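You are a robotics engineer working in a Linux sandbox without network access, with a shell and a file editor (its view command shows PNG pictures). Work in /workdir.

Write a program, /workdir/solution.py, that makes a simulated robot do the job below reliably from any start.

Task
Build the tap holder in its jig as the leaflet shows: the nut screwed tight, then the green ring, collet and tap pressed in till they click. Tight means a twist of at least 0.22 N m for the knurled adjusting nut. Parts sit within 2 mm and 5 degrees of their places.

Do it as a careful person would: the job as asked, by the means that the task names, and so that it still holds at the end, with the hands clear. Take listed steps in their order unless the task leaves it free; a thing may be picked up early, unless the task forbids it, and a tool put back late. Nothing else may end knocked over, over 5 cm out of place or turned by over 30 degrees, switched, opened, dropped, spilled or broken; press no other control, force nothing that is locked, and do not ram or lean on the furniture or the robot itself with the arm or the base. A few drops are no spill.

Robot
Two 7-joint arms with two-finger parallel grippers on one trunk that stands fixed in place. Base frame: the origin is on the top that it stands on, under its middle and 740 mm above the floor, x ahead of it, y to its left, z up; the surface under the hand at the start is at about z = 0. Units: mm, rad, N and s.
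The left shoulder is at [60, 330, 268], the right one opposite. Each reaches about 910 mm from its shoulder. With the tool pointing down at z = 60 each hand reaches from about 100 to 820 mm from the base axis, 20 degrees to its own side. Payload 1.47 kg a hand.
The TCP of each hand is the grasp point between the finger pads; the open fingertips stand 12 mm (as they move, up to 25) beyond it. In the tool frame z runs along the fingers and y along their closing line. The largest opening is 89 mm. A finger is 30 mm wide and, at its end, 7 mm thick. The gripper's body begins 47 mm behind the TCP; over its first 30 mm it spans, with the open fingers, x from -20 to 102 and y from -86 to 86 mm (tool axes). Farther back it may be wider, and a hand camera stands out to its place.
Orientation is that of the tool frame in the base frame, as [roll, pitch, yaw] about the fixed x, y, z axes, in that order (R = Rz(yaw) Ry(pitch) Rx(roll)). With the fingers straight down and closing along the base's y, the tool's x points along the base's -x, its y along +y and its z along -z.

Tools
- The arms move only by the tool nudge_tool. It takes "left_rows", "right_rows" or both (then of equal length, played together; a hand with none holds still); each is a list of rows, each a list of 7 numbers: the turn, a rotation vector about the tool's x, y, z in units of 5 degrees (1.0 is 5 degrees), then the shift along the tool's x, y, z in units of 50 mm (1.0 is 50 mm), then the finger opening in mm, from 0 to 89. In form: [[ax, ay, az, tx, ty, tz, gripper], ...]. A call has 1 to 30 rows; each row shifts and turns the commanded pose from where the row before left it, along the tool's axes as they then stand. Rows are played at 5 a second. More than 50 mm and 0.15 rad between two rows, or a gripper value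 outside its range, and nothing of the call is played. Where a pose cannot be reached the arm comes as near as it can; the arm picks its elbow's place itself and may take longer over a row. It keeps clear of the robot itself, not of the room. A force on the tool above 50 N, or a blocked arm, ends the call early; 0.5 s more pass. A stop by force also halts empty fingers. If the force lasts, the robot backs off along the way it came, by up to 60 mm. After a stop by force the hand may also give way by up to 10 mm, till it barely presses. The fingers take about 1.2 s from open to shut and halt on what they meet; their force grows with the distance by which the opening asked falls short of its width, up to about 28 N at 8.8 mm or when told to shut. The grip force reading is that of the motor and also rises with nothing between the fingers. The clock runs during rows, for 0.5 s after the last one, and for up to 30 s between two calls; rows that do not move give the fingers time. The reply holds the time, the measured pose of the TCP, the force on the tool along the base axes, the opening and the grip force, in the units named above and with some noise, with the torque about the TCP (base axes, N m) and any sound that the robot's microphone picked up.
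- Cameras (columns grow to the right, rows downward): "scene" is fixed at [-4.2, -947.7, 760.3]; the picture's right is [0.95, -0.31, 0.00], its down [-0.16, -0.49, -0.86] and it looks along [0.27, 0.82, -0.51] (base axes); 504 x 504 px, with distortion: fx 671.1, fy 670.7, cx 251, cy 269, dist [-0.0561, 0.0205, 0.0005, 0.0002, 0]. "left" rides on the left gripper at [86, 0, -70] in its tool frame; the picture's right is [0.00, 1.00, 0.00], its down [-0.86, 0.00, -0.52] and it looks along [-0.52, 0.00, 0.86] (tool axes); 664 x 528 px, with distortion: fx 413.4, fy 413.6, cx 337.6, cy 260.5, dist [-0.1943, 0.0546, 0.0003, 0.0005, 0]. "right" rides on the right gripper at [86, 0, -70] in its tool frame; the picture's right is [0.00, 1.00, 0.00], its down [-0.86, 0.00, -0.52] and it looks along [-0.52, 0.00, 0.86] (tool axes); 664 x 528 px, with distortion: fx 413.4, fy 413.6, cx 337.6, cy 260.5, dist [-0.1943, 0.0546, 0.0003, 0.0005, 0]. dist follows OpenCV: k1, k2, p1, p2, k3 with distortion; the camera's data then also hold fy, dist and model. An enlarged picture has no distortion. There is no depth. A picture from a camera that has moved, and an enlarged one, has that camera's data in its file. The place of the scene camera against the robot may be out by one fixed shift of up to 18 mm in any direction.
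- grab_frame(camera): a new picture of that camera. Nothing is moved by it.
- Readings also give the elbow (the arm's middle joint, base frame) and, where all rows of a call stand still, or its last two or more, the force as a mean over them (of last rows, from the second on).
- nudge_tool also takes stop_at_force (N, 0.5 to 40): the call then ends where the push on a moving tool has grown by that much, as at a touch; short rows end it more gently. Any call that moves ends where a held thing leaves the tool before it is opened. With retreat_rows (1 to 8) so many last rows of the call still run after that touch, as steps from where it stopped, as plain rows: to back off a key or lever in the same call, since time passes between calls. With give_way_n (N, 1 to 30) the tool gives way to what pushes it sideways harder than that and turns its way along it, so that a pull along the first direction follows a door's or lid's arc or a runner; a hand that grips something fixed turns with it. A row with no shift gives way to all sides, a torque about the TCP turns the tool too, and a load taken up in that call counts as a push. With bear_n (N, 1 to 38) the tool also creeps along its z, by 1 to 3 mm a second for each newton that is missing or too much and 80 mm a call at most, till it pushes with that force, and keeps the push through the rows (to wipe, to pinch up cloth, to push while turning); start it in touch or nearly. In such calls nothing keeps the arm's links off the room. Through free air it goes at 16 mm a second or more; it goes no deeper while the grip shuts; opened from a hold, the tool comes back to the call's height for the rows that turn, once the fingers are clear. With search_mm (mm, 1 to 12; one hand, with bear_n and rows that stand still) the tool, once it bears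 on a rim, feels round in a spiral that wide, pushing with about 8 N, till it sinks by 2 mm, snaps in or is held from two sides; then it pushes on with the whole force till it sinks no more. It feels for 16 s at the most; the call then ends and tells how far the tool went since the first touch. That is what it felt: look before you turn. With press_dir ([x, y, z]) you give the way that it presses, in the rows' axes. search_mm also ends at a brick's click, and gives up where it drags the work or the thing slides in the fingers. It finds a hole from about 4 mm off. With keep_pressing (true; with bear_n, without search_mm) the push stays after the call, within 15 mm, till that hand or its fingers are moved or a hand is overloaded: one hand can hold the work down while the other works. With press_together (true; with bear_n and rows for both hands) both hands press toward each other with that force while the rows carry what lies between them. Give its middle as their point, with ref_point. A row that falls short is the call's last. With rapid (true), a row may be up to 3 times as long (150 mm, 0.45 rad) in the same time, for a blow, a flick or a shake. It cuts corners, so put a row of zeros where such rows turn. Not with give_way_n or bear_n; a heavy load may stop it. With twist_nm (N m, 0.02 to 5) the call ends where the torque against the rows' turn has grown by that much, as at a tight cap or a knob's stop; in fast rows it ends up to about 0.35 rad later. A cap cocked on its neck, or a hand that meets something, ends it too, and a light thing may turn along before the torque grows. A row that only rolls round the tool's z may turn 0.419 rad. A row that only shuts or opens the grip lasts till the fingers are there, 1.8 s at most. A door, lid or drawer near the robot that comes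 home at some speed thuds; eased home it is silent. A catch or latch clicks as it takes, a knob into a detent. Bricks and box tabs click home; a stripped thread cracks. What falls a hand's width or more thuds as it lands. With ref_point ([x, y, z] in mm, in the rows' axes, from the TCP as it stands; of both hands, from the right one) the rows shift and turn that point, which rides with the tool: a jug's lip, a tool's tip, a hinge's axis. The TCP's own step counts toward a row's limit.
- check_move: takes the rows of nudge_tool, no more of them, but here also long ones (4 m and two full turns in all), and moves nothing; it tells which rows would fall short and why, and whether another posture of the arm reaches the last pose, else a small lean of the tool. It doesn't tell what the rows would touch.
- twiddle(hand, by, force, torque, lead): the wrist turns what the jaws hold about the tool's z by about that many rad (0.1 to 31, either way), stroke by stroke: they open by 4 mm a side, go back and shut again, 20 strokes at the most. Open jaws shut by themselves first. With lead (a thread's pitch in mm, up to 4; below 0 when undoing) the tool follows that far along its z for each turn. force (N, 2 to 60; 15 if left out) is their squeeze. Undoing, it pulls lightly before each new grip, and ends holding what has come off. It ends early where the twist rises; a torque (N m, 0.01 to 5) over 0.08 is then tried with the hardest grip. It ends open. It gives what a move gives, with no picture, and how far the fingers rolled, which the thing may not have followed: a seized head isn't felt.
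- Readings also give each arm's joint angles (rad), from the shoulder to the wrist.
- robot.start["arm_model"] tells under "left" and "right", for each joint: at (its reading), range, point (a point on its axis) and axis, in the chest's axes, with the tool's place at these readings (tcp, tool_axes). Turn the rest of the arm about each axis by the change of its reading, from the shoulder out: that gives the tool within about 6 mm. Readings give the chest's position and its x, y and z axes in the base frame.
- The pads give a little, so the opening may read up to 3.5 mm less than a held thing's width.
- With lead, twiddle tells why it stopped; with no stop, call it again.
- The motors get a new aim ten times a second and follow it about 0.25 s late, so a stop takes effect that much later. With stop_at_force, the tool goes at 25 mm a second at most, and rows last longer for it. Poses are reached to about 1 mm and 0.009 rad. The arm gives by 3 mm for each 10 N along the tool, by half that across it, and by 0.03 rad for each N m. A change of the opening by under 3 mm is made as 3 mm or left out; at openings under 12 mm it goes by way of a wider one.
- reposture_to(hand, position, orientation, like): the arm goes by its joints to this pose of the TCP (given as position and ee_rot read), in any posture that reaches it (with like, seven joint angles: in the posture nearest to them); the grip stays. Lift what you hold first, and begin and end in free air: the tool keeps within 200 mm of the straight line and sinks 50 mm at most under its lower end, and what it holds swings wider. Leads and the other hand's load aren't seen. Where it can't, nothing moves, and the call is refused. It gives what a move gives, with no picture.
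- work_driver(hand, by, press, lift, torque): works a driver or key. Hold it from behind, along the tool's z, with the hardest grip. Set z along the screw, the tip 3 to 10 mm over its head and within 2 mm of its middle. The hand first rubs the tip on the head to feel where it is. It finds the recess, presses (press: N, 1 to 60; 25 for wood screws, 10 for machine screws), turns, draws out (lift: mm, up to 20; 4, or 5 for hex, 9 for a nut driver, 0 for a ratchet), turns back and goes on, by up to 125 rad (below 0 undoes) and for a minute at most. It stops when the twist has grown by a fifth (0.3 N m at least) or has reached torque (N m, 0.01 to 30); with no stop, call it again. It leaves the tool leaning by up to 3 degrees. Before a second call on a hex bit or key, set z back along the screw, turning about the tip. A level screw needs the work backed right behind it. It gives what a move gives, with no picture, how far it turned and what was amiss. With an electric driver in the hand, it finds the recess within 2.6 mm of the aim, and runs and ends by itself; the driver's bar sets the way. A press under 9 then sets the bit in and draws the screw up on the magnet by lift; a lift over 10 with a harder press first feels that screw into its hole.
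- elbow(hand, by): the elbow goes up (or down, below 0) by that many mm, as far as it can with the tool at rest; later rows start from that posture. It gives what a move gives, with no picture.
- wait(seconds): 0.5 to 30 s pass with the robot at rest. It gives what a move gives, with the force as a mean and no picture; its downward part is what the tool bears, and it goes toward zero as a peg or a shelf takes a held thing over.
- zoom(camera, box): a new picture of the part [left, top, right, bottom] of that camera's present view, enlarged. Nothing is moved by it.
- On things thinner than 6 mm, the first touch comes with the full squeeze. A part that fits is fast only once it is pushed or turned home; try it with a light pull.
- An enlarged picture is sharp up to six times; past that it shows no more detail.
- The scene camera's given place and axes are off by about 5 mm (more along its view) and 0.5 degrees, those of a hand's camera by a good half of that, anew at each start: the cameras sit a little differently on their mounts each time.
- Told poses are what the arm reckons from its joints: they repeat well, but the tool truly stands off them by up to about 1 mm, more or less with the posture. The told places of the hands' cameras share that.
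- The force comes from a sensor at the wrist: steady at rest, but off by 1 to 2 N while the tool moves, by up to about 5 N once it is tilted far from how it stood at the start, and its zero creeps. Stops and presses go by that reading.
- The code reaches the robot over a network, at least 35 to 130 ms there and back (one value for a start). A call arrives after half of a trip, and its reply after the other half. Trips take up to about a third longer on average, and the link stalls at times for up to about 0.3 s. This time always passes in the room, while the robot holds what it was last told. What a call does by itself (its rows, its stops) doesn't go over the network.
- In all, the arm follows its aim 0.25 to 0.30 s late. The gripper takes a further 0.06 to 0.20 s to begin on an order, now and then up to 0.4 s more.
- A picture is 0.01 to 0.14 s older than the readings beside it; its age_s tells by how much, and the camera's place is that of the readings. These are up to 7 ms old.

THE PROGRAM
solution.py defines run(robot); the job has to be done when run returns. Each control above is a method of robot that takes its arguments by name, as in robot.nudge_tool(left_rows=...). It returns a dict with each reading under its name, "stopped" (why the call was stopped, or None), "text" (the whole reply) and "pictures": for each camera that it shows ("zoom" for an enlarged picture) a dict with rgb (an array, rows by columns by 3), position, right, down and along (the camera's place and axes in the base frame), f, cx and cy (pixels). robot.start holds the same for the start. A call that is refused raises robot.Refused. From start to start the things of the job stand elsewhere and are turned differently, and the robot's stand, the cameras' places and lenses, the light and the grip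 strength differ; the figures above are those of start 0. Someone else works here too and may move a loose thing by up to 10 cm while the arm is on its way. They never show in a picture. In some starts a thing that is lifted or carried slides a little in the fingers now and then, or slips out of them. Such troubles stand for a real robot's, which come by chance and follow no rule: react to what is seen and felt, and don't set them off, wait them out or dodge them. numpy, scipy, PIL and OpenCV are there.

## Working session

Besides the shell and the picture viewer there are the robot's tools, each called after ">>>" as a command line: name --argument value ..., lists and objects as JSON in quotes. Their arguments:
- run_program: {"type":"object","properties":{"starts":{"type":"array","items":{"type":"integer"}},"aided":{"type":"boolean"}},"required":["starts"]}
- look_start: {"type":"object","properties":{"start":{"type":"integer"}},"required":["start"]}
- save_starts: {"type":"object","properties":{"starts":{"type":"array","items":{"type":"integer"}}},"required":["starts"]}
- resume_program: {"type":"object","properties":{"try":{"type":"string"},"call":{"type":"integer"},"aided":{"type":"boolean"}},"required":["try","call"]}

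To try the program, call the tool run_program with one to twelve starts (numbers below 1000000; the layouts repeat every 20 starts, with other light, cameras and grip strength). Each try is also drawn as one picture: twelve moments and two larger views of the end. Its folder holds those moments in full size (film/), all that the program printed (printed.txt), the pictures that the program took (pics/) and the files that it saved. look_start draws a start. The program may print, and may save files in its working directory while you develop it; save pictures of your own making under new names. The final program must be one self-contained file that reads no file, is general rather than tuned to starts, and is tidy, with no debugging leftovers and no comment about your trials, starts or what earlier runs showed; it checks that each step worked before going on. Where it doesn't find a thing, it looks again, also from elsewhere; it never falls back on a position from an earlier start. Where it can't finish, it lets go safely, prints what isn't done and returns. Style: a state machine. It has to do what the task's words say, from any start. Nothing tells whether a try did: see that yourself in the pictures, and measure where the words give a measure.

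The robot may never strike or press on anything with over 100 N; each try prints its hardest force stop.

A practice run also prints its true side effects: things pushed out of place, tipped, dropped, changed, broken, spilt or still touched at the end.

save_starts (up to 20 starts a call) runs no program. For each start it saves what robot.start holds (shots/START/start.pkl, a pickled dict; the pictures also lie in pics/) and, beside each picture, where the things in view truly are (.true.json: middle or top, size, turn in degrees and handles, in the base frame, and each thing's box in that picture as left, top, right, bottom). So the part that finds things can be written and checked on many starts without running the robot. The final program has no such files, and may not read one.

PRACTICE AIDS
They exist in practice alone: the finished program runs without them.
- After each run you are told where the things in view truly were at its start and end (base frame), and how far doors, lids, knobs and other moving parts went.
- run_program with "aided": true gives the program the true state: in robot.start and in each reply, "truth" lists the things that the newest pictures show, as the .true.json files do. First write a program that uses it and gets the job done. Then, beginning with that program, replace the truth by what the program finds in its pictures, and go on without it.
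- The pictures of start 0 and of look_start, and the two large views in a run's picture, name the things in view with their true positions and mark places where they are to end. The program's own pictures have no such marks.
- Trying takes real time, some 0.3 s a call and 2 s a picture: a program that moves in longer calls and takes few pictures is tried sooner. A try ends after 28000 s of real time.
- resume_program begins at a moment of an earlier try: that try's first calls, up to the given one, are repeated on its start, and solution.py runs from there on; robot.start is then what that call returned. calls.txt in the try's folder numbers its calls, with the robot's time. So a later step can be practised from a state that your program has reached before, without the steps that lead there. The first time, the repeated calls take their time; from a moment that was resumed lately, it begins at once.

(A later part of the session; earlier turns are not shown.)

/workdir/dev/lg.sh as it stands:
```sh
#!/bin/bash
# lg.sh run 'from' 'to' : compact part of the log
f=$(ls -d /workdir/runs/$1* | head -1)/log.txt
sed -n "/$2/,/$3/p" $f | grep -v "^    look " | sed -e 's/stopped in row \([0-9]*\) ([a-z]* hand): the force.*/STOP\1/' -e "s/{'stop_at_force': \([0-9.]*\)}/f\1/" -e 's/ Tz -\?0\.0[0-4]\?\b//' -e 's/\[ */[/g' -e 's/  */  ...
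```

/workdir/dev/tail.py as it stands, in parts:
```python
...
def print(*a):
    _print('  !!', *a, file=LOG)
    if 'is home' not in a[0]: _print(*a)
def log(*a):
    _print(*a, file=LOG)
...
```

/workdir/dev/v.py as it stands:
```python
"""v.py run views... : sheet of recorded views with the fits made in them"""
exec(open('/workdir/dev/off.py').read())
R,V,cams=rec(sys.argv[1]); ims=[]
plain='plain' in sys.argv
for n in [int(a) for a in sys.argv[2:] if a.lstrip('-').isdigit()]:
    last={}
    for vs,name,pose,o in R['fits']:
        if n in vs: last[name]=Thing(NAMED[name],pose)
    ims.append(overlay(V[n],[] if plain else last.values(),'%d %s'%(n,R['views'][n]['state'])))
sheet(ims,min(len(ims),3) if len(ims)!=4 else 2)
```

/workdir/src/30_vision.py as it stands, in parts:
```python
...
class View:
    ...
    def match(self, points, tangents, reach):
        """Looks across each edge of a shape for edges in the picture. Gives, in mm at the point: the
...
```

>>> run_program --starts '[65,67,72,73,74,76,80,82]' --aided true

```text
start 65: the program ran to its end; ended at 1061 s after 648 calls; force stops 0; side effects: none; picture: runs/028_start65/film.png
truly, at the start (base frame, mm): holder body middle [211.0, -32.0, 48.0], turned 33.0 degrees; friction disc middle [280.0, 229.0, 22.0], turned -102.0 degrees; drive ring middle [190.0, 171.0, 25.0], turned -102.0 degrees; friction disc middle [206.0, 245.0, 22.0], turned -102.0 degrees; pressure plate middle [193.0, -218.0, 23.0], turned -99.0 degrees; wave spring middle [264.0, 155.0, 23.0], turned -102.0 degrees; wave spring middle [181.0, -293.0, 23.0], turned -99.0 degrees; slip washer middle [249.0, 81.0, 22.0], turned -102.0 degrees; knurled adjusting nut middle [206.0, -143.0, 26.0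], turned -99.0 degrees; size ring middle [405.0, -223.0, 5.0], turned -168.0 degrees; tap collet middle [365.0, -365.0, 11.0], turned -18.0 degrees; machine tap middle [256.0, -305.0, 53.0], turned -99.0 degrees; leaflet middle [494.0, 230.0, 133.0], turned -83.0 degrees; ring board middle [227.0, 163.0, 13.0], turned -102.0 degrees; fittings board middle [231.0, -224.0, 16.0], turned -99.0 degrees
truly, at the end (base frame, mm): holder body middle [350.0, 0.0, 63.0], turned -90.0 degrees; friction disc middle [351.0, 0.0, 55.0], turned -73.0 degrees; drive ring middle [351.0, 0.0, 61.0], turned -104.0 degrees; pressure plate middle [350.0, 0.0, 72.0], turned -67.0 degrees; wave spring middle [351.0, 0.0, 77.0], turned -74.0 degrees; wave spring middle [351.0, 0.0, 82.0], turned -68.0 degrees; slip washer middle [351.0, 0.0, 86.0], turned -74.0 degrees; knurled adjusting nut middle [350.0, 0.0, 94.0], turned -114.0 degrees; size ring middle [350.0, 0.0, 106.0], turned -141.0 degrees; tap collet middle [350.0, 0.0, 109.0], turned -20.0 degrees; machine tap middle [350.0, 0.0, 140.0], turned -101.0 degrees
the tap holder is built

start 67: the program ran to its end; ended at 1125 s after 689 calls; force stops 0; side effects: none; picture: runs/028_start67/film.png
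truly, at the start (base frame, mm): holder body middle [486.0, 84.0, 22.0], turned -64.0 degrees; friction disc middle [248.0, 229.0, 22.0], turned -84.0 degrees; drive ring middle [180.0, 146.0, 25.0], turned -84.0 degrees; friction disc middle [172.0, 221.0, 22.0], turned -84.0 degrees; pressure plate middle [256.0, -233.0, 23.0], turned -100.0 degrees; wave spring middle [256.0, 154.0, 23.0], turned -84.0 degrees; wave spring middle [243.0, -308.0, 23.0], turned -100.0 degrees; slip washer middle [264.0, 78.0, 22.0], turned -84.0 degrees; knurled adjusting nut middle [270.0, -159.0, 26.0], turned -100.0 degrees; size ring middle [297.0, -58.0, 11.0], turned 45.0 degrees; tap collet middle [453.0, -193.0, 11.0], turned 106.0 degrees; machine tap middle [317.0, -322.0, 53.0], turned -100.0 degrees; fittings board middle [294.0, -240.0, 16.0], turned -100.0 degrees; ring board middle [218.0, 150.0, 13.0], turned -84.0 degrees; leaflet middle [633.0, 79.0, 133.0], turned -86.0 degrees; tap box middle [670.0, -420.0, 11.0], turned -86.0 degrees
truly, at the end (base frame, mm): holder body middle [350.0, 0.0, 63.0], turned -90.0 degrees; friction disc middle [351.0, 0.0, 55.0], turned -55.0 degrees; drive ring middle [351.0, 0.0, 61.0], turned -112.0 degrees; friction disc middle [351.0, 1.0, 68.0], turned -55.0 degrees; pressure plate middle [350.0, 1.0, 72.0], turned -72.0 degrees; wave spring middle [351.0, 1.0, 77.0], turned -111.0 degrees; wave spring middle [351.0, 0.0, 82.0], turned -73.0 degrees; slip washer middle [351.0, 0.0, 86.0], turned -58.0 degrees; knurled adjusting nut middle [350.0, 0.0, 94.0], turned -167.0 degrees; size ring middle [350.0, 0.0, 106.0], turned 72.0 degrees; tap collet middle [350.0, 0.0, 109.0], turned 118.0 degrees; machine tap middle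 [350.0, 0.0, 140.0], turned -73.0 degrees
grasp: the part left the fingers
the tap holder is built

start 72: the program ran to its end; ended at 1027 s after 647 calls; force stops 0; side effects: none; picture: runs/028_start72/film.png
truly, at the start (base frame, mm): holder body middle [234.0, -136.0, 48.0], turned -149.0 degrees; friction disc middle [232.0, 185.0, 22.0], turned -78.0 degrees; drive ring middle [173.0, 96.0, 25.0], turned -78.0 degrees; friction disc middle [158.0, 170.0, 22.0], turned -78.0 degrees; pressure plate middle [440.0, -330.0, 23.0], turned -91.0 degrees; wave spring middle [247.0, 111.0, 23.0], turned -78.0 degrees; wave spring middle [438.0, -406.0, 23.0], turned -91.0 degrees; slip washer middle [263.0, 37.0, 22.0], turned -78.0 degrees; knurled adjusting nut middle [441.0, -254.0, 26.0], turned -91.0 degrees; size ring middle [338.0, -234.0, 5.0], turned -132.0 degrees; tap collet middle [350.0, -151.0, 20.0], turned -91.0 degrees; machine tap middle [514.0, -407.0, 53.0], turned -91.0 degrees; leaflet middle [567.0, 67.0, 133.0], turned -106.0 degrees; fittings board middle [478.0, -330.0, 16.0], turned -91.0 degrees; ring board middle [210.0, 103.0, 13.0], turned -78.0 degrees
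truly, at the end (base frame, mm): holder body middle [350.0, -100.0, 63.0], turned -90.0 degrees; friction disc middle [350.0, -100.0, 55.0], turned -136.0 degrees; drive ring middle [350.0, -101.0, 61.0], turned -50.0 degrees; pressure plate middle [351.0, -100.0, 72.0], turned -32.0 degrees; wave spring middle [350.0, -100.0, 77.0], turned -48.0 degrees; wave spring middle [351.0, -100.0, 82.0], turned -64.0 degrees; slip washer middle [351.0, -101.0, 86.0], turned -107.0 degrees; knurled adjusting nut middle [350.0, -100.0, 94.0], turned -138.0 degrees; size ring middle [350.0, -100.0, 106.0], turned -103.0 degrees; tap collet middle [350.0, -100.0, 109.0], turned 3.0 degrees; machine tap middle [350.0, -100.0, 140.0], turned -119.0 degrees
the tap holder is built

start 73: the program ran to its end; ended at 1015 s after 614 calls; force stops 0; side effects: none; picture: runs/028_start73/film.png
truly, at the start (base frame, mm): holder body middle [151.0, 111.0, 48.0], turned 1.0 degrees; friction disc middle [419.0, 219.0, 22.0], turned -96.0 degrees; drive ring middle [336.0, 151.0, 25.0], turned -96.0 degrees; friction disc middle [343.0, 227.0, 22.0], turned -96.0 degrees; pressure plate middle [207.0, -209.0, 23.0], turned -63.0 degrees; wave spring middle [411.0, 144.0, 23.0], turned -96.0 degrees; wave spring middle [241.0, -277.0, 23.0], turned -63.0 degrees; slip washer middle [404.0, 68.0, 22.0], turned -96.0 degrees; knurled adjusting nut middle [172.0, -141.0, 26.0], turned -63.0 degrees; size ring middle [219.0, -75.0, 15.0], turned -37.0 degrees; tap collet middle [206.0, -369.0, 11.0], turned -153.0 degrees; machine tap middle [309.0, -242.0, 53.0], turned -63.0 degrees; leaflet middle [585.0, -55.0, 133.0], turned -93.0 degrees; ring board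 middle [373.0, 147.0, 13.0], turned -96.0 degrees; fittings board middle [240.0, -192.0, 16.0], turned -63.0 degrees
truly, at the end (base frame, mm): holder body middle [350.0, -50.0, 63.0], turned 90.0 degrees; friction disc middle [350.0, -50.0, 68.0], turned -123.0 degrees; drive ring middle [351.0, -50.0, 61.0], turned -68.0 degrees; friction disc middle [350.0, -50.0, 55.0], turned -124.0 degrees; pressure plate middle [351.0, -50.0, 72.0], turned -37.0 degrees; wave spring middle [351.0, -49.0, 77.0], turned -67.0 degrees; wave spring middle [351.0, -49.0, 82.0], turned -5.0 degrees; slip washer middle [351.0, -50.0, 86.0], turned -124.0 degrees; knurled adjusting nut middle [350.0, -50.0, 94.0], turned -83.0 degrees; size ring middle [350.0, -50.0, 106.0], turned -66.0 degrees; tap collet middle [350.0, -50.0, 109.0], turned -78.0 degrees; machine tap middle [350.0, -50.0, 140.0], turned -91.0 degrees
the collet didn't go in
the tap holder is built

start 74: the program ran to its end; ended at 1137 s after 745 calls; force stops 0; side effects: none; picture: runs/028_start74/film.png
truly, at the start (base frame, mm): holder body middle [204.0, 376.0, 48.0], turned 49.0 degrees; friction disc middle [328.0, 226.0, 22.0], turned -111.0 degrees; drive ring middle [229.0, 183.0, 25.0], turned -111.0 degrees; friction disc middle [257.0, 254.0, 22.0], turned -111.0 degrees; pressure plate middle [231.0, -211.0, 23.0], turned -111.0 degrees; wave spring middle [300.0, 155.0, 23.0], turned -111.0 degrees; wave spring middle [204.0, -282.0, 23.0], turned -111.0 degrees; slip washer middle [272.0, 85.0, 22.0], turned -111.0 degrees; knurled adjusting nut middle [257.0, -140.0, 26.0], turned -111.0 degrees; size ring middle [370.0, -149.0, 13.0], turned 55.0 degrees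; tap collet middle [329.0, -320.0, 11.0], turned -149.0 degrees; machine tap middle [275.0, -309.0, 53.0], turned -111.0 degrees; leaflet middle [633.0, 16.0, 133.0], turned -87.0 degrees; ring board middle [265.0, 169.0, 13.0], turned -111.0 degrees; fittings board middle [266.0, -225.0, 16.0], turned -111.0 degrees
truly, at the end (base frame, mm): holder body middle [350.0, 0.0, 63.0], turned -90.0 degrees; friction disc middle [351.0, 1.0, 55.0], turned -94.0 degrees; drive ring middle [351.0, 0.0, 61.0], turned -83.0 degrees; friction disc middle [351.0, 0.0, 68.0], turned -84.0 degrees; pressure plate middle [351.0, 0.0, 72.0], turned -83.0 degrees; wave spring middle [351.0, 0.0, 77.0], turned -140.0 degrees; wave spring middle [351.0, 0.0, 82.0], turned -82.0 degrees; slip washer middle [350.0, 0.0, 86.0], turned -110.0 degrees; knurled adjusting nut middle [350.0, 0.0, 94.0], turned 174.0 degrees; size ring middle [350.0, 0.0, 106.0], turned 77.0 degrees; tap collet middle [350.0, 0.0, 109.0], turned -38.0 degrees; machine tap middle [350.0, 0.0, 140.0], turned -113.0 degrees
the holder body seems to have moved
the holder body isn't where it seemed to be
insert: the part left the fingers
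the tap holder is built

start 76: the program ran to its end; ended at 1012 s after 649 calls; force stops 0; side effects: none; picture: runs/028_start76/film.png
truly, at the start (base frame, mm): holder body middle [247.0, 388.0, 48.0], turned 75.0 degrees; friction disc middle [340.0, 274.0, 22.0], turned -82.0 degrees; drive ring middle [275.0, 189.0, 25.0], turned -82.0 degrees; friction disc middle [265.0, 264.0, 22.0], turned -82.0 degrees; pressure plate middle [184.0, -177.0, 23.0], turned -95.0 degrees; wave spring middle [351.0, 199.0, 23.0], turned -82.0 degrees; slip washer middle [361.0, 124.0, 22.0], turned -82.0 degrees; knurled adjusting nut middle [190.0, -102.0, 26.0], turned -95.0 degrees; tap collet middle [456.0, -15.0, 11.0], turned 149.0 degrees; machine tap middle [254.0, -259.0, 53.0], turned -95.0 degrees; ring board middle [313.0, 194.0, 13.0], turned -82.0 degrees; leaflet middle [639.0, 90.0, 133.0], turned -92.0 degrees; fittings board middle [222.0, -180.0, 16.0], turned -95.0 degrees; tap box middle [670.0, -420.0, 11.0], turned -86.0 degrees
truly, at the end (base frame, mm): holder body middle [350.0, 0.0, 63.0], turned 90.0 degrees; friction disc middle [351.0, 0.0, 55.0], turned -110.0 degrees; drive ring middle [351.0, 0.0, 61.0], turned -54.0 degrees; friction disc middle [351.0, 0.0, 68.0], turned -52.0 degrees; pressure plate middle [351.0, 0.0, 72.0], turned -67.0 degrees; wave spring middle [351.0, 0.0, 77.0], turned -54.0 degrees; wave spring middle [351.0, 0.0, 82.0], turned -67.0 degrees; slip washer middle [351.0, 0.0, 86.0], turned -112.0 degrees; knurled adjusting nut middle [350.0, 0.0, 94.0], turned -111.0 degrees; size ring middle [350.0, 0.0, 106.0], turned -120.0 degrees; tap collet middle [350.0, 0.0, 109.0],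 turned 85.0 degrees; machine tap middle [350.0, 0.0, 140.0], turned -67.0 degrees
the tap holder is built

start 80: the program ran to its end; ended at 1178 s after 674 calls; force stops 0; side effects: none; picture: runs/028_start80/film.png
truly, at the start (base frame, mm): holder body middle [489.0, 120.0, 24.0], turned 89.0 degrees; friction disc middle [293.0, 355.0, 22.0], turned -83.0 degrees; drive ring middle [227.0, 270.0, 25.0], turned -83.0 degrees; friction disc middle [218.0, 346.0, 22.0], turned -83.0 degrees; pressure plate middle [297.0, -139.0, 23.0], turned -111.0 degrees; wave spring middle [302.0, 279.0, 23.0], turned -83.0 degrees; wave spring middle [271.0, -210.0, 23.0], turned -111.0 degrees; slip washer middle [311.0, 204.0, 22.0], turned -83.0 degrees; knurled adjusting nut middle [324.0, -68.0, 26.0], turned -111.0 degrees; size ring middle [294.0, 59.0, 11.0], turned 108.0 degrees; tap collet middle [358.0, -205.0, 21.0], turned 9.0 degrees; machine tap middle [342.0, -237.0, 53.0], turned -111.0 degrees; fittings board middle [333.0, -153.0, 16.0], turned -111.0 degrees; leaflet middle [596.0, 279.0, 133.0], turned -78.0 degrees; ring board middle [265.0, 275.0, 13.0], turned -83.0 degrees; tap box middle [670.0, -320.0, 11.0], turned -86.0 degrees
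truly, at the end (base frame, mm): holder body middle [350.0, 100.0, 63.0], turned 91.0 degrees; friction disc middle [350.0, 99.0, 55.0], turned -54.0 degrees; drive ring middle [350.0, 100.0, 61.0], turned -54.0 degrees; wave spring middle [351.0, 100.0, 77.0], turned -54.0 degrees; slip washer middle [350.0, 100.0, 86.0], turned -55.0 degrees; knurled adjusting nut middle [350.0, 100.0, 94.0], turned -66.0 degrees; size ring middle [350.0, 100.0, 106.0], turned 111.0 degrees; tap collet middle [358.0, -203.0, 21.0], turned 99.0 degrees; machine tap middle [342.0, -237.0, 53.0], turned -111.0 degrees; fittings board middle [333.0, -153.0, 16.0], turned -111.0 degrees; tap box middle [670.0, -320.0, 11.0], turned -86.0 degrees; tap box middle [715.0, -330.0, 11.0], turned -93.0 degrees
the holder body isn't where it seemed to be
the body's dogs didn't find the slots
the collet isn't where it seemed to be

start 82: the program ran to its end; ended at 974 s after 588 calls; force stops 0; side effects: none; picture: runs/028_start82/film.png
truly, at the start (base frame, mm): holder body middle [137.0, 107.0, 48.0], turned 16.0 degrees; friction disc middle [328.0, 233.0, 22.0], turned -78.0 degrees; drive ring middle [269.0, 144.0, 25.0], turned -78.0 degrees; friction disc middle [254.0, 218.0, 22.0], turned -78.0 degrees; pressure plate middle [201.0, -319.0, 23.0], turned -93.0 degrees; wave spring middle [343.0, 159.0, 23.0], turned -78.0 degrees; wave spring middle [198.0, -395.0, 23.0], turned -93.0 degrees; slip washer middle [359.0, 85.0, 22.0], turned -78.0 degrees; knurled adjusting nut middle [205.0, -243.0, 26.0], turned -93.0 degrees; size ring middle [393.0, -122.0, 5.0], turned 61.0 degrees; tap collet middle [303.0, -431.0, 20.0], turned 131.0 degrees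; machine tap middle [274.0, -398.0, 53.0], turned -93.0 degrees; leaflet middle [540.0, -76.0, 133.0], turned -91.0 degrees; ring board middle [306.0, 151.0, 13.0], turned -78.0 degrees; tap box middle [620.0, -520.0, 11.0], turned -86.0 degrees; fittings board middle [239.0, -321.0, 16.0], turned -93.0 degrees
truly, at the end (base frame, mm): holder body middle [300.0, -100.0, 63.0], turned 90.0 degrees; friction disc middle [301.0, -100.0, 68.0], turned -106.0 degrees; drive ring middle [300.0, -100.0, 61.0], turned -106.0 degrees; friction disc middle [301.0, -100.0, 55.0], turned -50.0 degrees; pressure plate middle [300.0, -99.0, 72.0], turned -64.0 degrees; wave spring middle [300.0, -99.0, 77.0], turned -50.0 degrees; wave spring middle [301.0, -99.0, 82.0], turned -64.0 degrees; slip washer middle [300.0, -100.0, 86.0], turned -52.0 degrees; knurled adjusting nut middle [300.0, -100.0, 94.0], turned -84.0 degrees; size ring middle [300.0, -100.0, 106.0], turned 32.0 degrees; tap collet middle [300.0, -100.0, 109.0], turned 88.0 degrees; machine tap middle [300.0, -100.0, 140.0], turned -65.0 degrees
the collet didn't go in
the collet didn't go in
the collet didn't go in
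the tap holder is built
```

```bash
cd /workdir && N=400 dev/lg.sh 028_start80 'FIND collet' 'mounts' | grep -v "^ #" | head -50; grep -n "look" runs/028_start80/log.txt | tail -22 | awk '{printf "%s ", $3}'
```

```text
== FIND collet call 590 clock 997 tries 1 real 1226 cpu 110
 fit collet [363.5 -209.5 21.5] ax[0.08 0.97 0.24] (0.31 1.00) moved [0.27 0.11 0.21]
 make_out None t1.4
 !! the collet isn't where it seemed to be
 spot collet collet [357.9 -202.7 19.3] ax[-0.99 -0.16 0.03] (0.58 0.99) t2.0
 take_stock collet [357.9 -202.7 19.3] ax[-0.99 -0.16 0.03] (0.58 0.99) t2.0
== FIND collet call 607 clock 1018 tries 2 real 1247 cpu 115
 fit collet [358.7 -202.5 21.1] ax[-0.99 -0.15 0.01] (0.72 0.99) moved [-0. 0. 0.01]
 make_out collet [358.7 -202.5 21.1] ax[-0.99 -0.15 0.01] (0.72 0.99) t1.2
 fit tap [342.5 -236.8 52.8] ax[-0. 0. 1.] (0.45 0.93) moved [0. -0.01 0.07]
 make_out tap [342.5 -236.8 52.8] ax[-0. 0. 1.] (0.45 0.93) t0.4
== GRASP collet call 616 clock 1028 tries 2 real 1259 cpu 117
 grasp None t12.9
== FIND collet call 616 clock 1028 tries 3 real 1273 cpu 130
 fit collet [358. -202.7 21.2] ax[-0.99 -0.16 0. ] (0.68 0.98) moved [0. -0. -0.01]
 make_out collet [358. -202.7 21.2] ax[-0.99 -0.16 0. ] (0.68 0.98) t1.2
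 fit tap [341.6 -237. 52.4] ax[-0. -0. 1.] (0.75 0.91) moved [-0.03 0.02 -0.24]
 make_out tap [341.6 -237. 52.4] ax[-0. -0. 1.] (0.75 0.91) t0.5
== GRASP collet call 628 clock 1061 tries 3 real 1295 cpu 132
 grasp None t11.3
== FIND collet call 628 clock 1061 tries 4 real 1307 cpu 143
 fit collet [358.5 -202.5 21.1] ax[-0.99 -0.15 0.01] (0.72 0.99) moved [0. -0. -0.01]
 make_out collet [358.5 -202.5 21.1] ax[-0.99 -0.15 0.01] (0.72 0.99) t1.3
 fit tap [342.3 -236.7 52.9] ax[0. 0. 1.] (0.47 0.92) moved [0. 0. 0.03]
 make_out tap [342.3 -236.7 52.9] ax[0. 0. 1.] (0.47 0.92) t0.3
== GRASP collet call 639 clock 1089 tries 4 real 1327 cpu 145
 grasp None t13.1
== FIND collet call 639 clock 1089 tries 5 real 1340 cpu 158
 fit collet [357.8 -202.7 21.1] ax[-0.99 -0.17 0. ] (0.70 1.00) moved [0. -0. -0.01]
 make_out collet [357.8 -202.7 21.1] ax[-0.99 -0.17 0. ] (0.70 1.00) t1.3
 fit tap [341.9 -237.1 52.7] ax[-0. 0. 1.] (0.81 0.90) moved [-0.03 -0. 0.04]
 make_out tap [341.9 -237.1 52.7] ax[-0. 0. 1.] (0.81 0.90) t0.5
== GRASP collet call 652 clock 1119 tries 5 real 1360 cpu 161
 grasp None t11.8
== FIND collet call 652 clock 1119 tries 6 real 1372 cpu 173
 fit collet [358.5 -202.6 21.3] ax[-0.99 -0.15 0.01] (0.72 0.99) moved [0.01 0. 0. ]
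 make_out collet [358.5 -202.6 21.3] ax[-0.99 -0.15 0.01] (0.72 0.99) t1.3
 fit tap [342.3 -236.8 53. ] ax[-0. 0. 1.] (0.47 0.93) moved [0.02 -0.01 0.03]
 make_out tap [342.3 -236.8 53. ] ax[-0. 0. 1.] (0.47 0.93) t0.4
== GRASP collet call 663 clock 1147 tries 6 real 1390 cpu 175
 grasp None t13.1
== FIND collet call 663 clock 1147 tries 7 real 1404 cpu 188
 fit collet [357.9 -202.7 21. ] ax[-0.99 -0.16 0. ] (0.71 1.00) moved [0.01 0. -0.02]
 make_out collet [357.9 -202.7 21. ] ax[-0.99 -0.16 0. ] (0.71 1.00) t1.3
 fit tap [341.6 -237.1 52.7] ax[-0. 0. 1.] (0.79 0.92) moved [-0. 0. -0.02]
 make_out tap [341.6 -237.1 52.7] ax[-0. 0. 1.] (0.79 0.92) t0.5
== GRASP collet call 674 clock 1178 tries 7 real 1424 cpu 190
 grasp None t11.2
== FIND collet call 674 clock 1178 tries 8 real 1435 cpu 201
mounts [(array([-0.3 , 2.81, -2.18]), array([-0.25, -0.01, 0.11])), (array([1.24, -1.86, 3.1 ]), array([0.02, 0.15, -0.16]))]
72 73 74 75 76 77 78 79 80 81 82 83 84 85 86 87 88 89 90 91 92 93 
```

```bash
cd /workdir && N=75 dev/lg.sh 028_start82 'INSERT collet' 'PRESS collet'
```

```text
== INSERT collet call 501 clock 856 tries 1 real 1076 cpu 84
 #502 r n3 [314.5 -450. 200.7] r[0. 59.6 -51.9] w22.0 F [-0.2 0.3 -0.8] 
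 #503 r repos n0 [296.7 -94.9 204.7] r[0. -17.7 -51.6] w22.0 F [0. -0.2 -0.8] 
 carry True t0.1
 hold [5.21 0.38 39.24] [-0.29 -0. -0.96] was [7.24 0. 37.62] [-0.31 0. -0.95] [0.73 0.34 0.73 0.27 0.25]
 mouth size26 [300.2 -99.6 63. ] ax[0. -0. 1.] (0.73 0.73) [0.73 0.5 0.69 0.42 0.48]
 #505 r n4 [295.2 -95.8 153.1] r[-0.2 -16.8 -35.6] w22.0 F [0.2 -0.4 -0.5] 
 #506 r n11 [297.2 -93.7 149. ] r[-0.2 -16.8 -60.3] w22.0 F [0. -0.2 -0.5] f7.0 STOP8
 !! the collet didn't go in
 #507 r n5 [297.1 -93.4 205.1] r[-0.1 -16.8 -60.3] w22.0 F [0.1 -0.4 -0.7] 
 hold [5.2 0.22 39.1 ] [-0.29 -0.01 -0.96] was [5.21 0.38 39.24] [-0.29 -0. -0.96] [0.71 0.4 0.71 0.34 0.26]
 mouth size26 [300.1 -99.9 63. ] ax[0. -0. 1.] (0.70 0.73) [0.7 0.46 0.66 0.4 0.61]
 #509 r n4 [296.1 -95.1 153.1] r[-0.2 -16.7 -44.1] w22.0 F [-0.2 -0.1 -0.5] 
 #510 r n11 [297.7 -93.2 148.9] r[-0.5 -16.9 -67.4] w22.0 F [0. -0.3 0. ] f7.0 STOP8
 !! the collet didn't go in
 #511 r n5 [297.2 -93.2 205.6] r[-0.4 -16.8 -67.5] w22.0 F [0.1 -0.3 -0.1] 
 hold [4.9 0.36 39.49] [-0.3 -0.01 -0.95] was [5.2 0.22 39.1 ] [-0.29 -0.01 -0.96] [0.69 0.42 0.52 0.24 0.24]
 mouth size26 [300. -100.1 63. ] ax[0. -0. 1.] (0.70 0.69) [0.7 0.48 0.65 0.39 0.62]
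 #513 r n4 [294.8 -94.1 151.9] r[-0.8 -17.3 -51.4] w22.0 F [0.1 -0.5 -0.4] 
 #514 r n11 [297.6 -91.8 149.2] r[-0.6 -17.2 -74.2] w22.0 F [0. -0.2 -0.5] f7.0 STOP8
 !! the collet didn't go in
 #515 r n5 [297.6 -92.1 204.5] r[-0.6 -17.2 -74.2] w22.0 F [0.5 -0.4 -0.6] 
 hold [5.28 0.25 38.95] [-0.29 -0.01 -0.96] was [4.9 0.36 39.49] [-0.3 -0.01 -0.95] [0.69 0.43 0.69 0.24 0.24]
 mouth size26 [299.9 -100. 63. ] ax[0. -0. 1.] (0.69 0.70) [0.69 0.55 0.6 0.39 0.62]
 #517 r n4 [297.3 -94.9 152.8] r[-0.7 -17.2 -58. ] w22.0 F [0. -0.4 -0.5] 
 #518 r n11 [301.9 -95.1 141.6] r[-0.6 -17.3 -102.1] w22.0 F [-1. -3. 0.2] f7.0 
 #519 r n8 [301.5 -95.3 139.4] r[-0.7 -17.3 -102.1] w22.0 F [-0.8 -1.7 0.4] f4.0 STOP3
 #520 r n6 [301.7 -95. 139.5] r[-0.7 -17.3 -102.1] w22.0 F [-1.1 -1.9 0.5] f4.0 STOP3
 #521 r n1 [302.4 -94.2 139.6] r[-0.7 -17.3 -102.1] w36.0 F [0.1 -0.2 -0.2] 
 #522 r n5 [304.9 -83.9 183.6] r[-0.6 -17.3 -102.1] w36.0 F [0.4 -0.8 -0.7] 
== PRESS collet call 522 clock 889 tries 1 real 1141 cpu 87
```

```bash
cd /workdir && python3 dev/v.py 028_start80 76 77 && cp view/a.png view/b.png; awk '/INSERT collet/,/PRESS collet/' runs/028_start82/log.txt | grep look | awk '{printf "%s ", $2}' | xargs python3 dev/v.py 028_start82; N=30 dev/lg.sh 028_start73 'INSERT collet' 'PRESS collet'; N=50 dev/lg.sh 025_start68 'INSERT collet' 'PRESS collet' | grep -v "n[45] "
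```

```text
== INSERT collet call 537 clock 911 tries 2 real 1176 cpu 97
 #539 r n14 [349.8 -48.2 203.2] r[-0. 0.2 -149.9] w22.3 F [0.4 -0.1 -0.8] 
 carry True t0.1
 hold [-1.58 0.23 37.97] [0.02 0. -1. ] was [-0.24 0. 37.19] [0. 0. -1.] [0.85 0.85 0.46 0.3 0.4 ]
 mouth size26 [350.4 -49.9 63. ] ax[-0. -0. 1.] (0.87 0.74) [0.87 0.55 0.51 0.5 0.57]
 #541 r n4 [350.6 -48.7 151.9] r[-0.1 1.2 -165.7] w22.3 F [0.2 -0.2 -0.5] 
 #542 r n11 [352.1 -48.6 147.7] r[-0. 1.4 -139.8] w22.3 F [0. 0.1 -0.4] f7.0 STOP9
 !! the collet didn't go in
 #543 r n5 [351.7 -48.5 204.6] r[-0. 1.5 -139.9] w22.3 F [0.1 0. -0.8] 
 hold [-1.76 0.33 38.5 ] [0.03 -0. -1. ] was [-1.58 0.23 37.97] [0.02 0. -1. ] [0.86 0.44 0.86 0.43 0.39]
 mouth size26 [350.5 -50.1 63. ] ax[-0. -0. 1.] (0.86 0.78) [0.86 0.62 0.52 0.51 0.57]
 #545 r n4 [350.1 -49.1 152.1] r[-0.1 1.2 -123.8] w22.3 F [0.2 -0.1 -1. ] 
 #546 r n11 [350.7 -50.1 141.1] r[-0.1 1.3 -167.9] w22.3 F [-1.3 0. -0.5] f7.0 
 #547 r n8 [350.6 -50.2 137.1] r[-0.1 1.3 -167.8] w22.3 F [-1.7 -0.2 -0.7] f4.0 STOP6
 #548 r n5 [350.8 -50.2 137.2] r[-0.1 1.3 -167.9] w22.3 F [-1.5 -0.6 -0.6] f4.0 STOP3
 #549 r n1 [351.5 -50.1 137.2] r[-0.1 1.3 -167.9] w36.0 F [0.2 -0.1 -1.1] 
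 #550 r n5 [350.3 -49.8 183.3] r[-0.1 1.3 -167.9] w36.0 F [0. -0.3 -0.9] 
== PRESS collet call 550 clock 931 tries 2 real 1212 cpu 98
== INSERT collet call 582 clock 1129 tries 3 real 2312 cpu 133
 #584 l n15 [350.4 -0.9 202.3] r[0.1 0.2 150.1] w22.1 F [-0.5 -0.3 0. ] 
 carry True t0.1
 hold [-2.69 -0.13 37.78] [0.04 -0. -1. ] was [-0.39 0. 36.51] [0. 0. -1.] [0.8 0.31 0.8 0.37 0.38]
 mouth size26 [350.4 -0.1 63. ] ax[-0. 0. 1.] (0.77 0.85) [0.77 0.55 0.76 0.54 0.54]
 #587 l n11 [351. -1.5 147.4] r[0.2 2.3 159.7] w22.1 F [-0.9 -0.3 0.7] f7.0 STOP8
 !! the collet didn't go in
 hold [-2.67 0.05 37.84] [0.04 -0. -1. ] was [-2.69 -0.13 37.78] [0.04 -0. -1. ] [0.78 0.28 0.78 0.37 0.35]
 mouth size26 [350.3 0. 63. ] ax[-0. 0. 1.] (0.71 0.78) [0.71 0.58 0.55 0.51 0.56]
 #591 l n11 [352.6 -1.1 147.3] r[0.3 2.5 176.2] w22.1 F [-0.5 -0.2 0.3] f7.0 STOP10
 !! the collet didn't go in
 hold [-1.35 -0.2 37.81] [0.01 -0. -1. ] was [-2.67 0.05 37.84] [0.04 -0. -1. ] [0.73 0.37 0.71 0.4 0.34]
 mouth size26 [350.9 0.1 63. ] ax[-0. 0. 1.] (0.74 0.85) [0.74 0.72 0.53 0.47 0.54]
 #595 l n11 [353.6 -0.1 147.4] r[0.2 1. -172.5] w22.1 F [-1.1 -0.2 0.7] f7.0 STOP9
 !! the collet didn't go in
 hold [-1.51 -0.01 37.25] [0.01 -0. -1. ] was [-1.35 -0.2 37.81] [0.01 -0. -1. ] [0.73 0.73 0.38 0.36 0.37]
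 mouth size26 [350.5 0.1 63. ] ax[-0. 0. 1.] (0.74 0.79) [0.74 0.53 0.55 0.44 0.54]
 #599 l n11 [350.3 0.6 139.9] r[-0. 0.6 -144.4] w22.1 F [-0.9 -0.7 0. ] f7.0 
 #600 l n8 [350.6 0.3 136.8] r[-0. 0.7 -144.5] w22.1 F [-1. -0.2 0.6] f4.0 STOP5
 #601 l n6 [350.7 0.2 136.8] r[-0. 0.7 -144.5] w22.1 F [-1. -0.1 0.6] f4.0 STOP3
 #602 l n1 [350.7 0.2 136.7] r[-0. 0.7 -144.5] w35.6 F [-0.8 -0.2 0. ] 
== PRESS collet call 603 clock 1168 tries 3 real 2395 cpu 136
```

View /workdir/view/b.png

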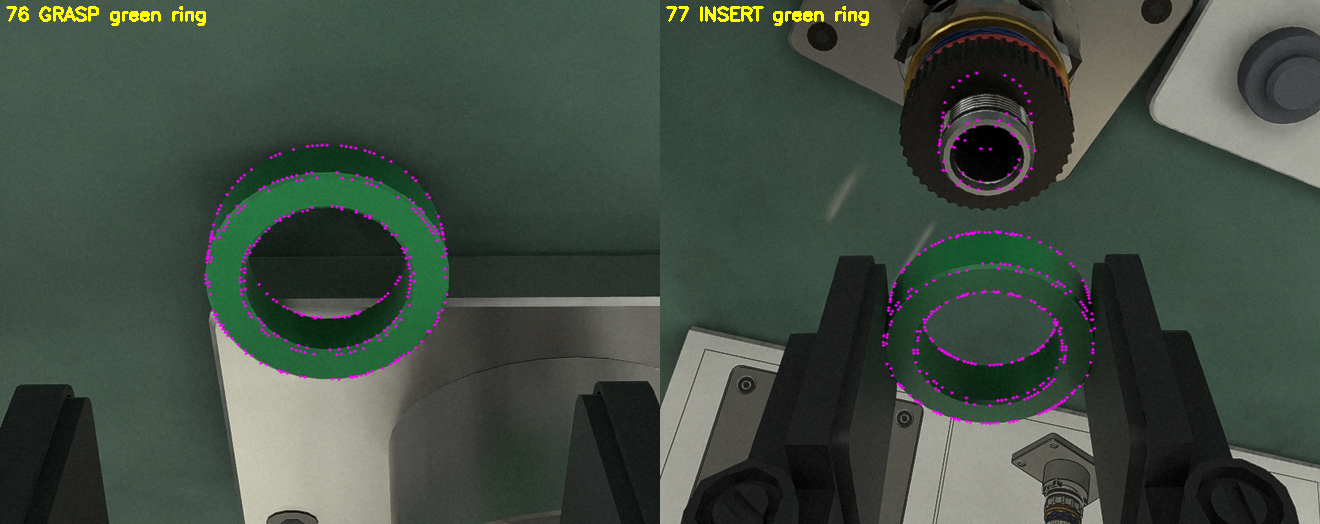

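View /workdir/view/a.png

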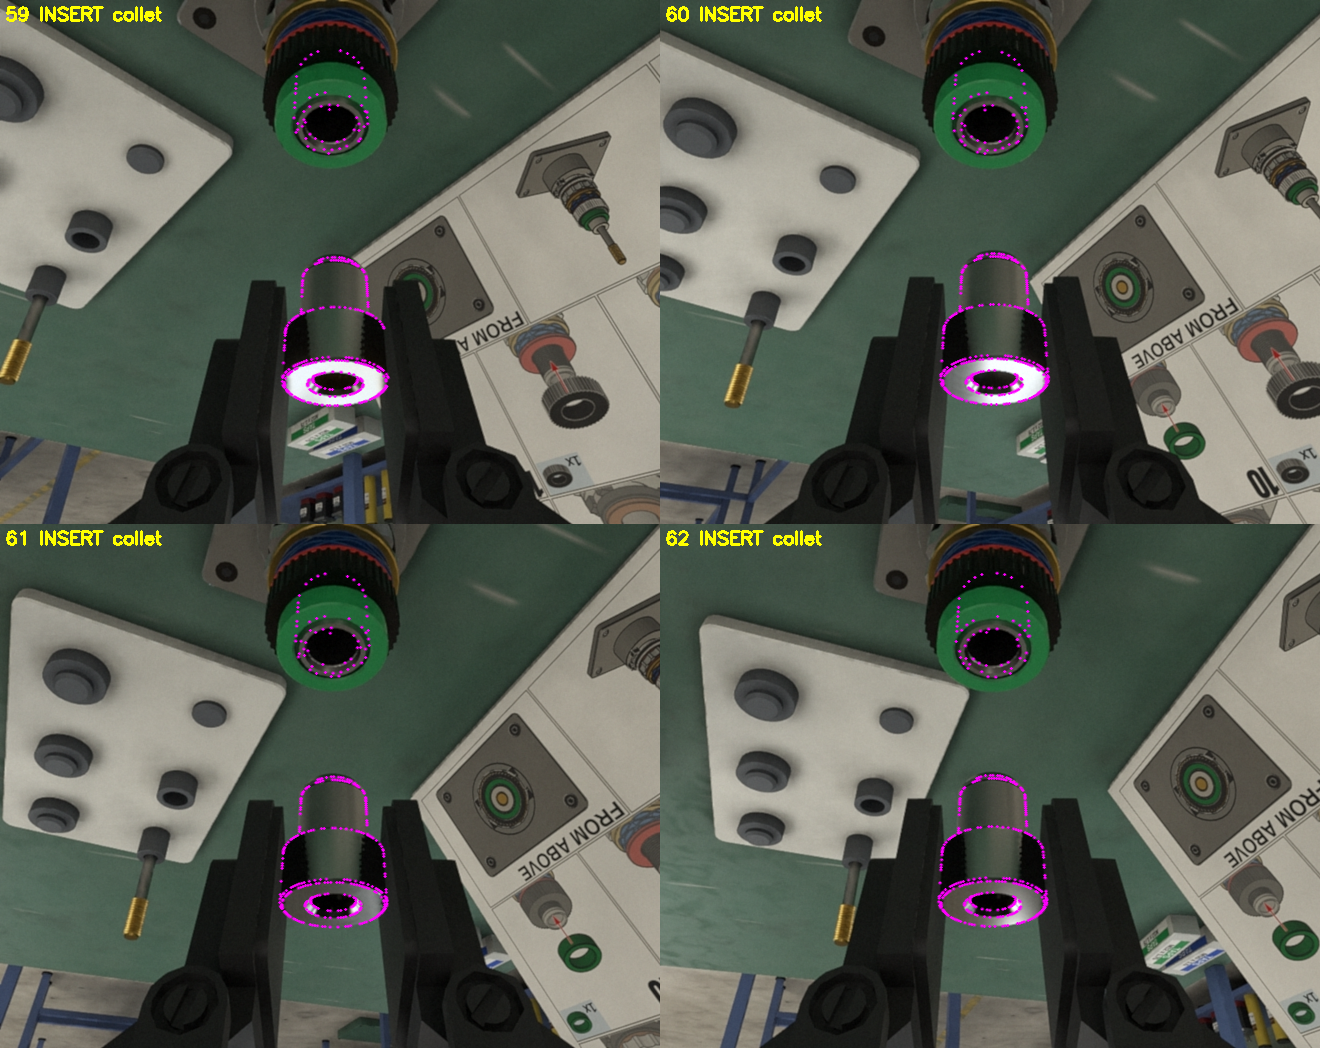

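```bash
cd /workdir && cat > dev/t_bias.py <<'E'
import re,glob,sys,numpy as np,collections
np.set_printoptions(precision=2,suppress=True)
D=collections.defaultdict(list); F=collections.Counter(); N=collections.Counter()
for f in [g for a in sys.argv[1:] for g in sorted(glob.glob('/workdir/runs/%s*/log.txt'%a))]:
    kind=None; first=False
    for l in open(f):
        m=re.match(r'== (\w+) (.*) call',l)
        if m:
            first=m[1]=='INSERT'; kind=m[2]; N[kind]+=first
        if "didn't go in" in l: F[kind]+=1
        if l.startswith('    hold') and first:
            v=[np.array(x.split(),float) for x in re.findall(r'\[([^\]]*)\]',l)]; first=False
            if abs(v[3][0])<.5: D[kind].append(np.r_[v[0]-v[2],np.degrees(v[1][0]-v[3][0])])
for k,v in D.items():
    v=np.array(v); print('%-15s n%2d'%(k,len(v)),'median',np.median(v,0),'mad',1.48*np.median(abs(v-np.median(v,0)),0),'fails %d/%d'%(F[k],N[k]))
E
python3 dev/t_bias.py 025 028; python3 dev/v.py 028_start80 82 83 84 85
```

```text
holder body     n18 median [-0.17  0.    0.14  0.  ] mad [0.56 0.3  0.47 0.  ] fails 0/18
friction disc   n29 median [-0.34  0.03  0.16  0.  ] mad [0.4  0.18 0.34 0.  ] fails 1/30
drive ring      n14 median [-0.52  0.06  0.58 -0.57] mad [0.37 0.12 0.58 0.85] fails 0/14
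pressure plate  n14 median [ 0.02  0.05 -0.03  0.  ] mad [0.15 0.21 0.17 0.  ] fails 0/14
wave spring     n27 median [-0.33  0.09  0.2   1.15] mad [0.36 0.22 0.27 0.  ] fails 0/27
slip washer     n13 median [0.01 0.06 0.09 0.  ] mad [0.21 0.37 0.21 0.  ] fails 0/13
adjusting nut   n13 median [-0.58  0.18  0.39  0.  ] mad [0.27 0.16 0.19 0.  ] fails 2/13
green ring      n13 median [-0.39  0.17  0.26  0.57] mad [0.33 0.12 0.58 0.  ] fails 1/13
collet          n10 median [-1.25  0.08  0.9   1.15] mad [0.38 0.23 0.41 0.  ] fails 8/10
tap             n10 median [-0.89  0.07  0.22  0.57] mad [0.26 0.35 0.75 0.  ] fails 0/10
```

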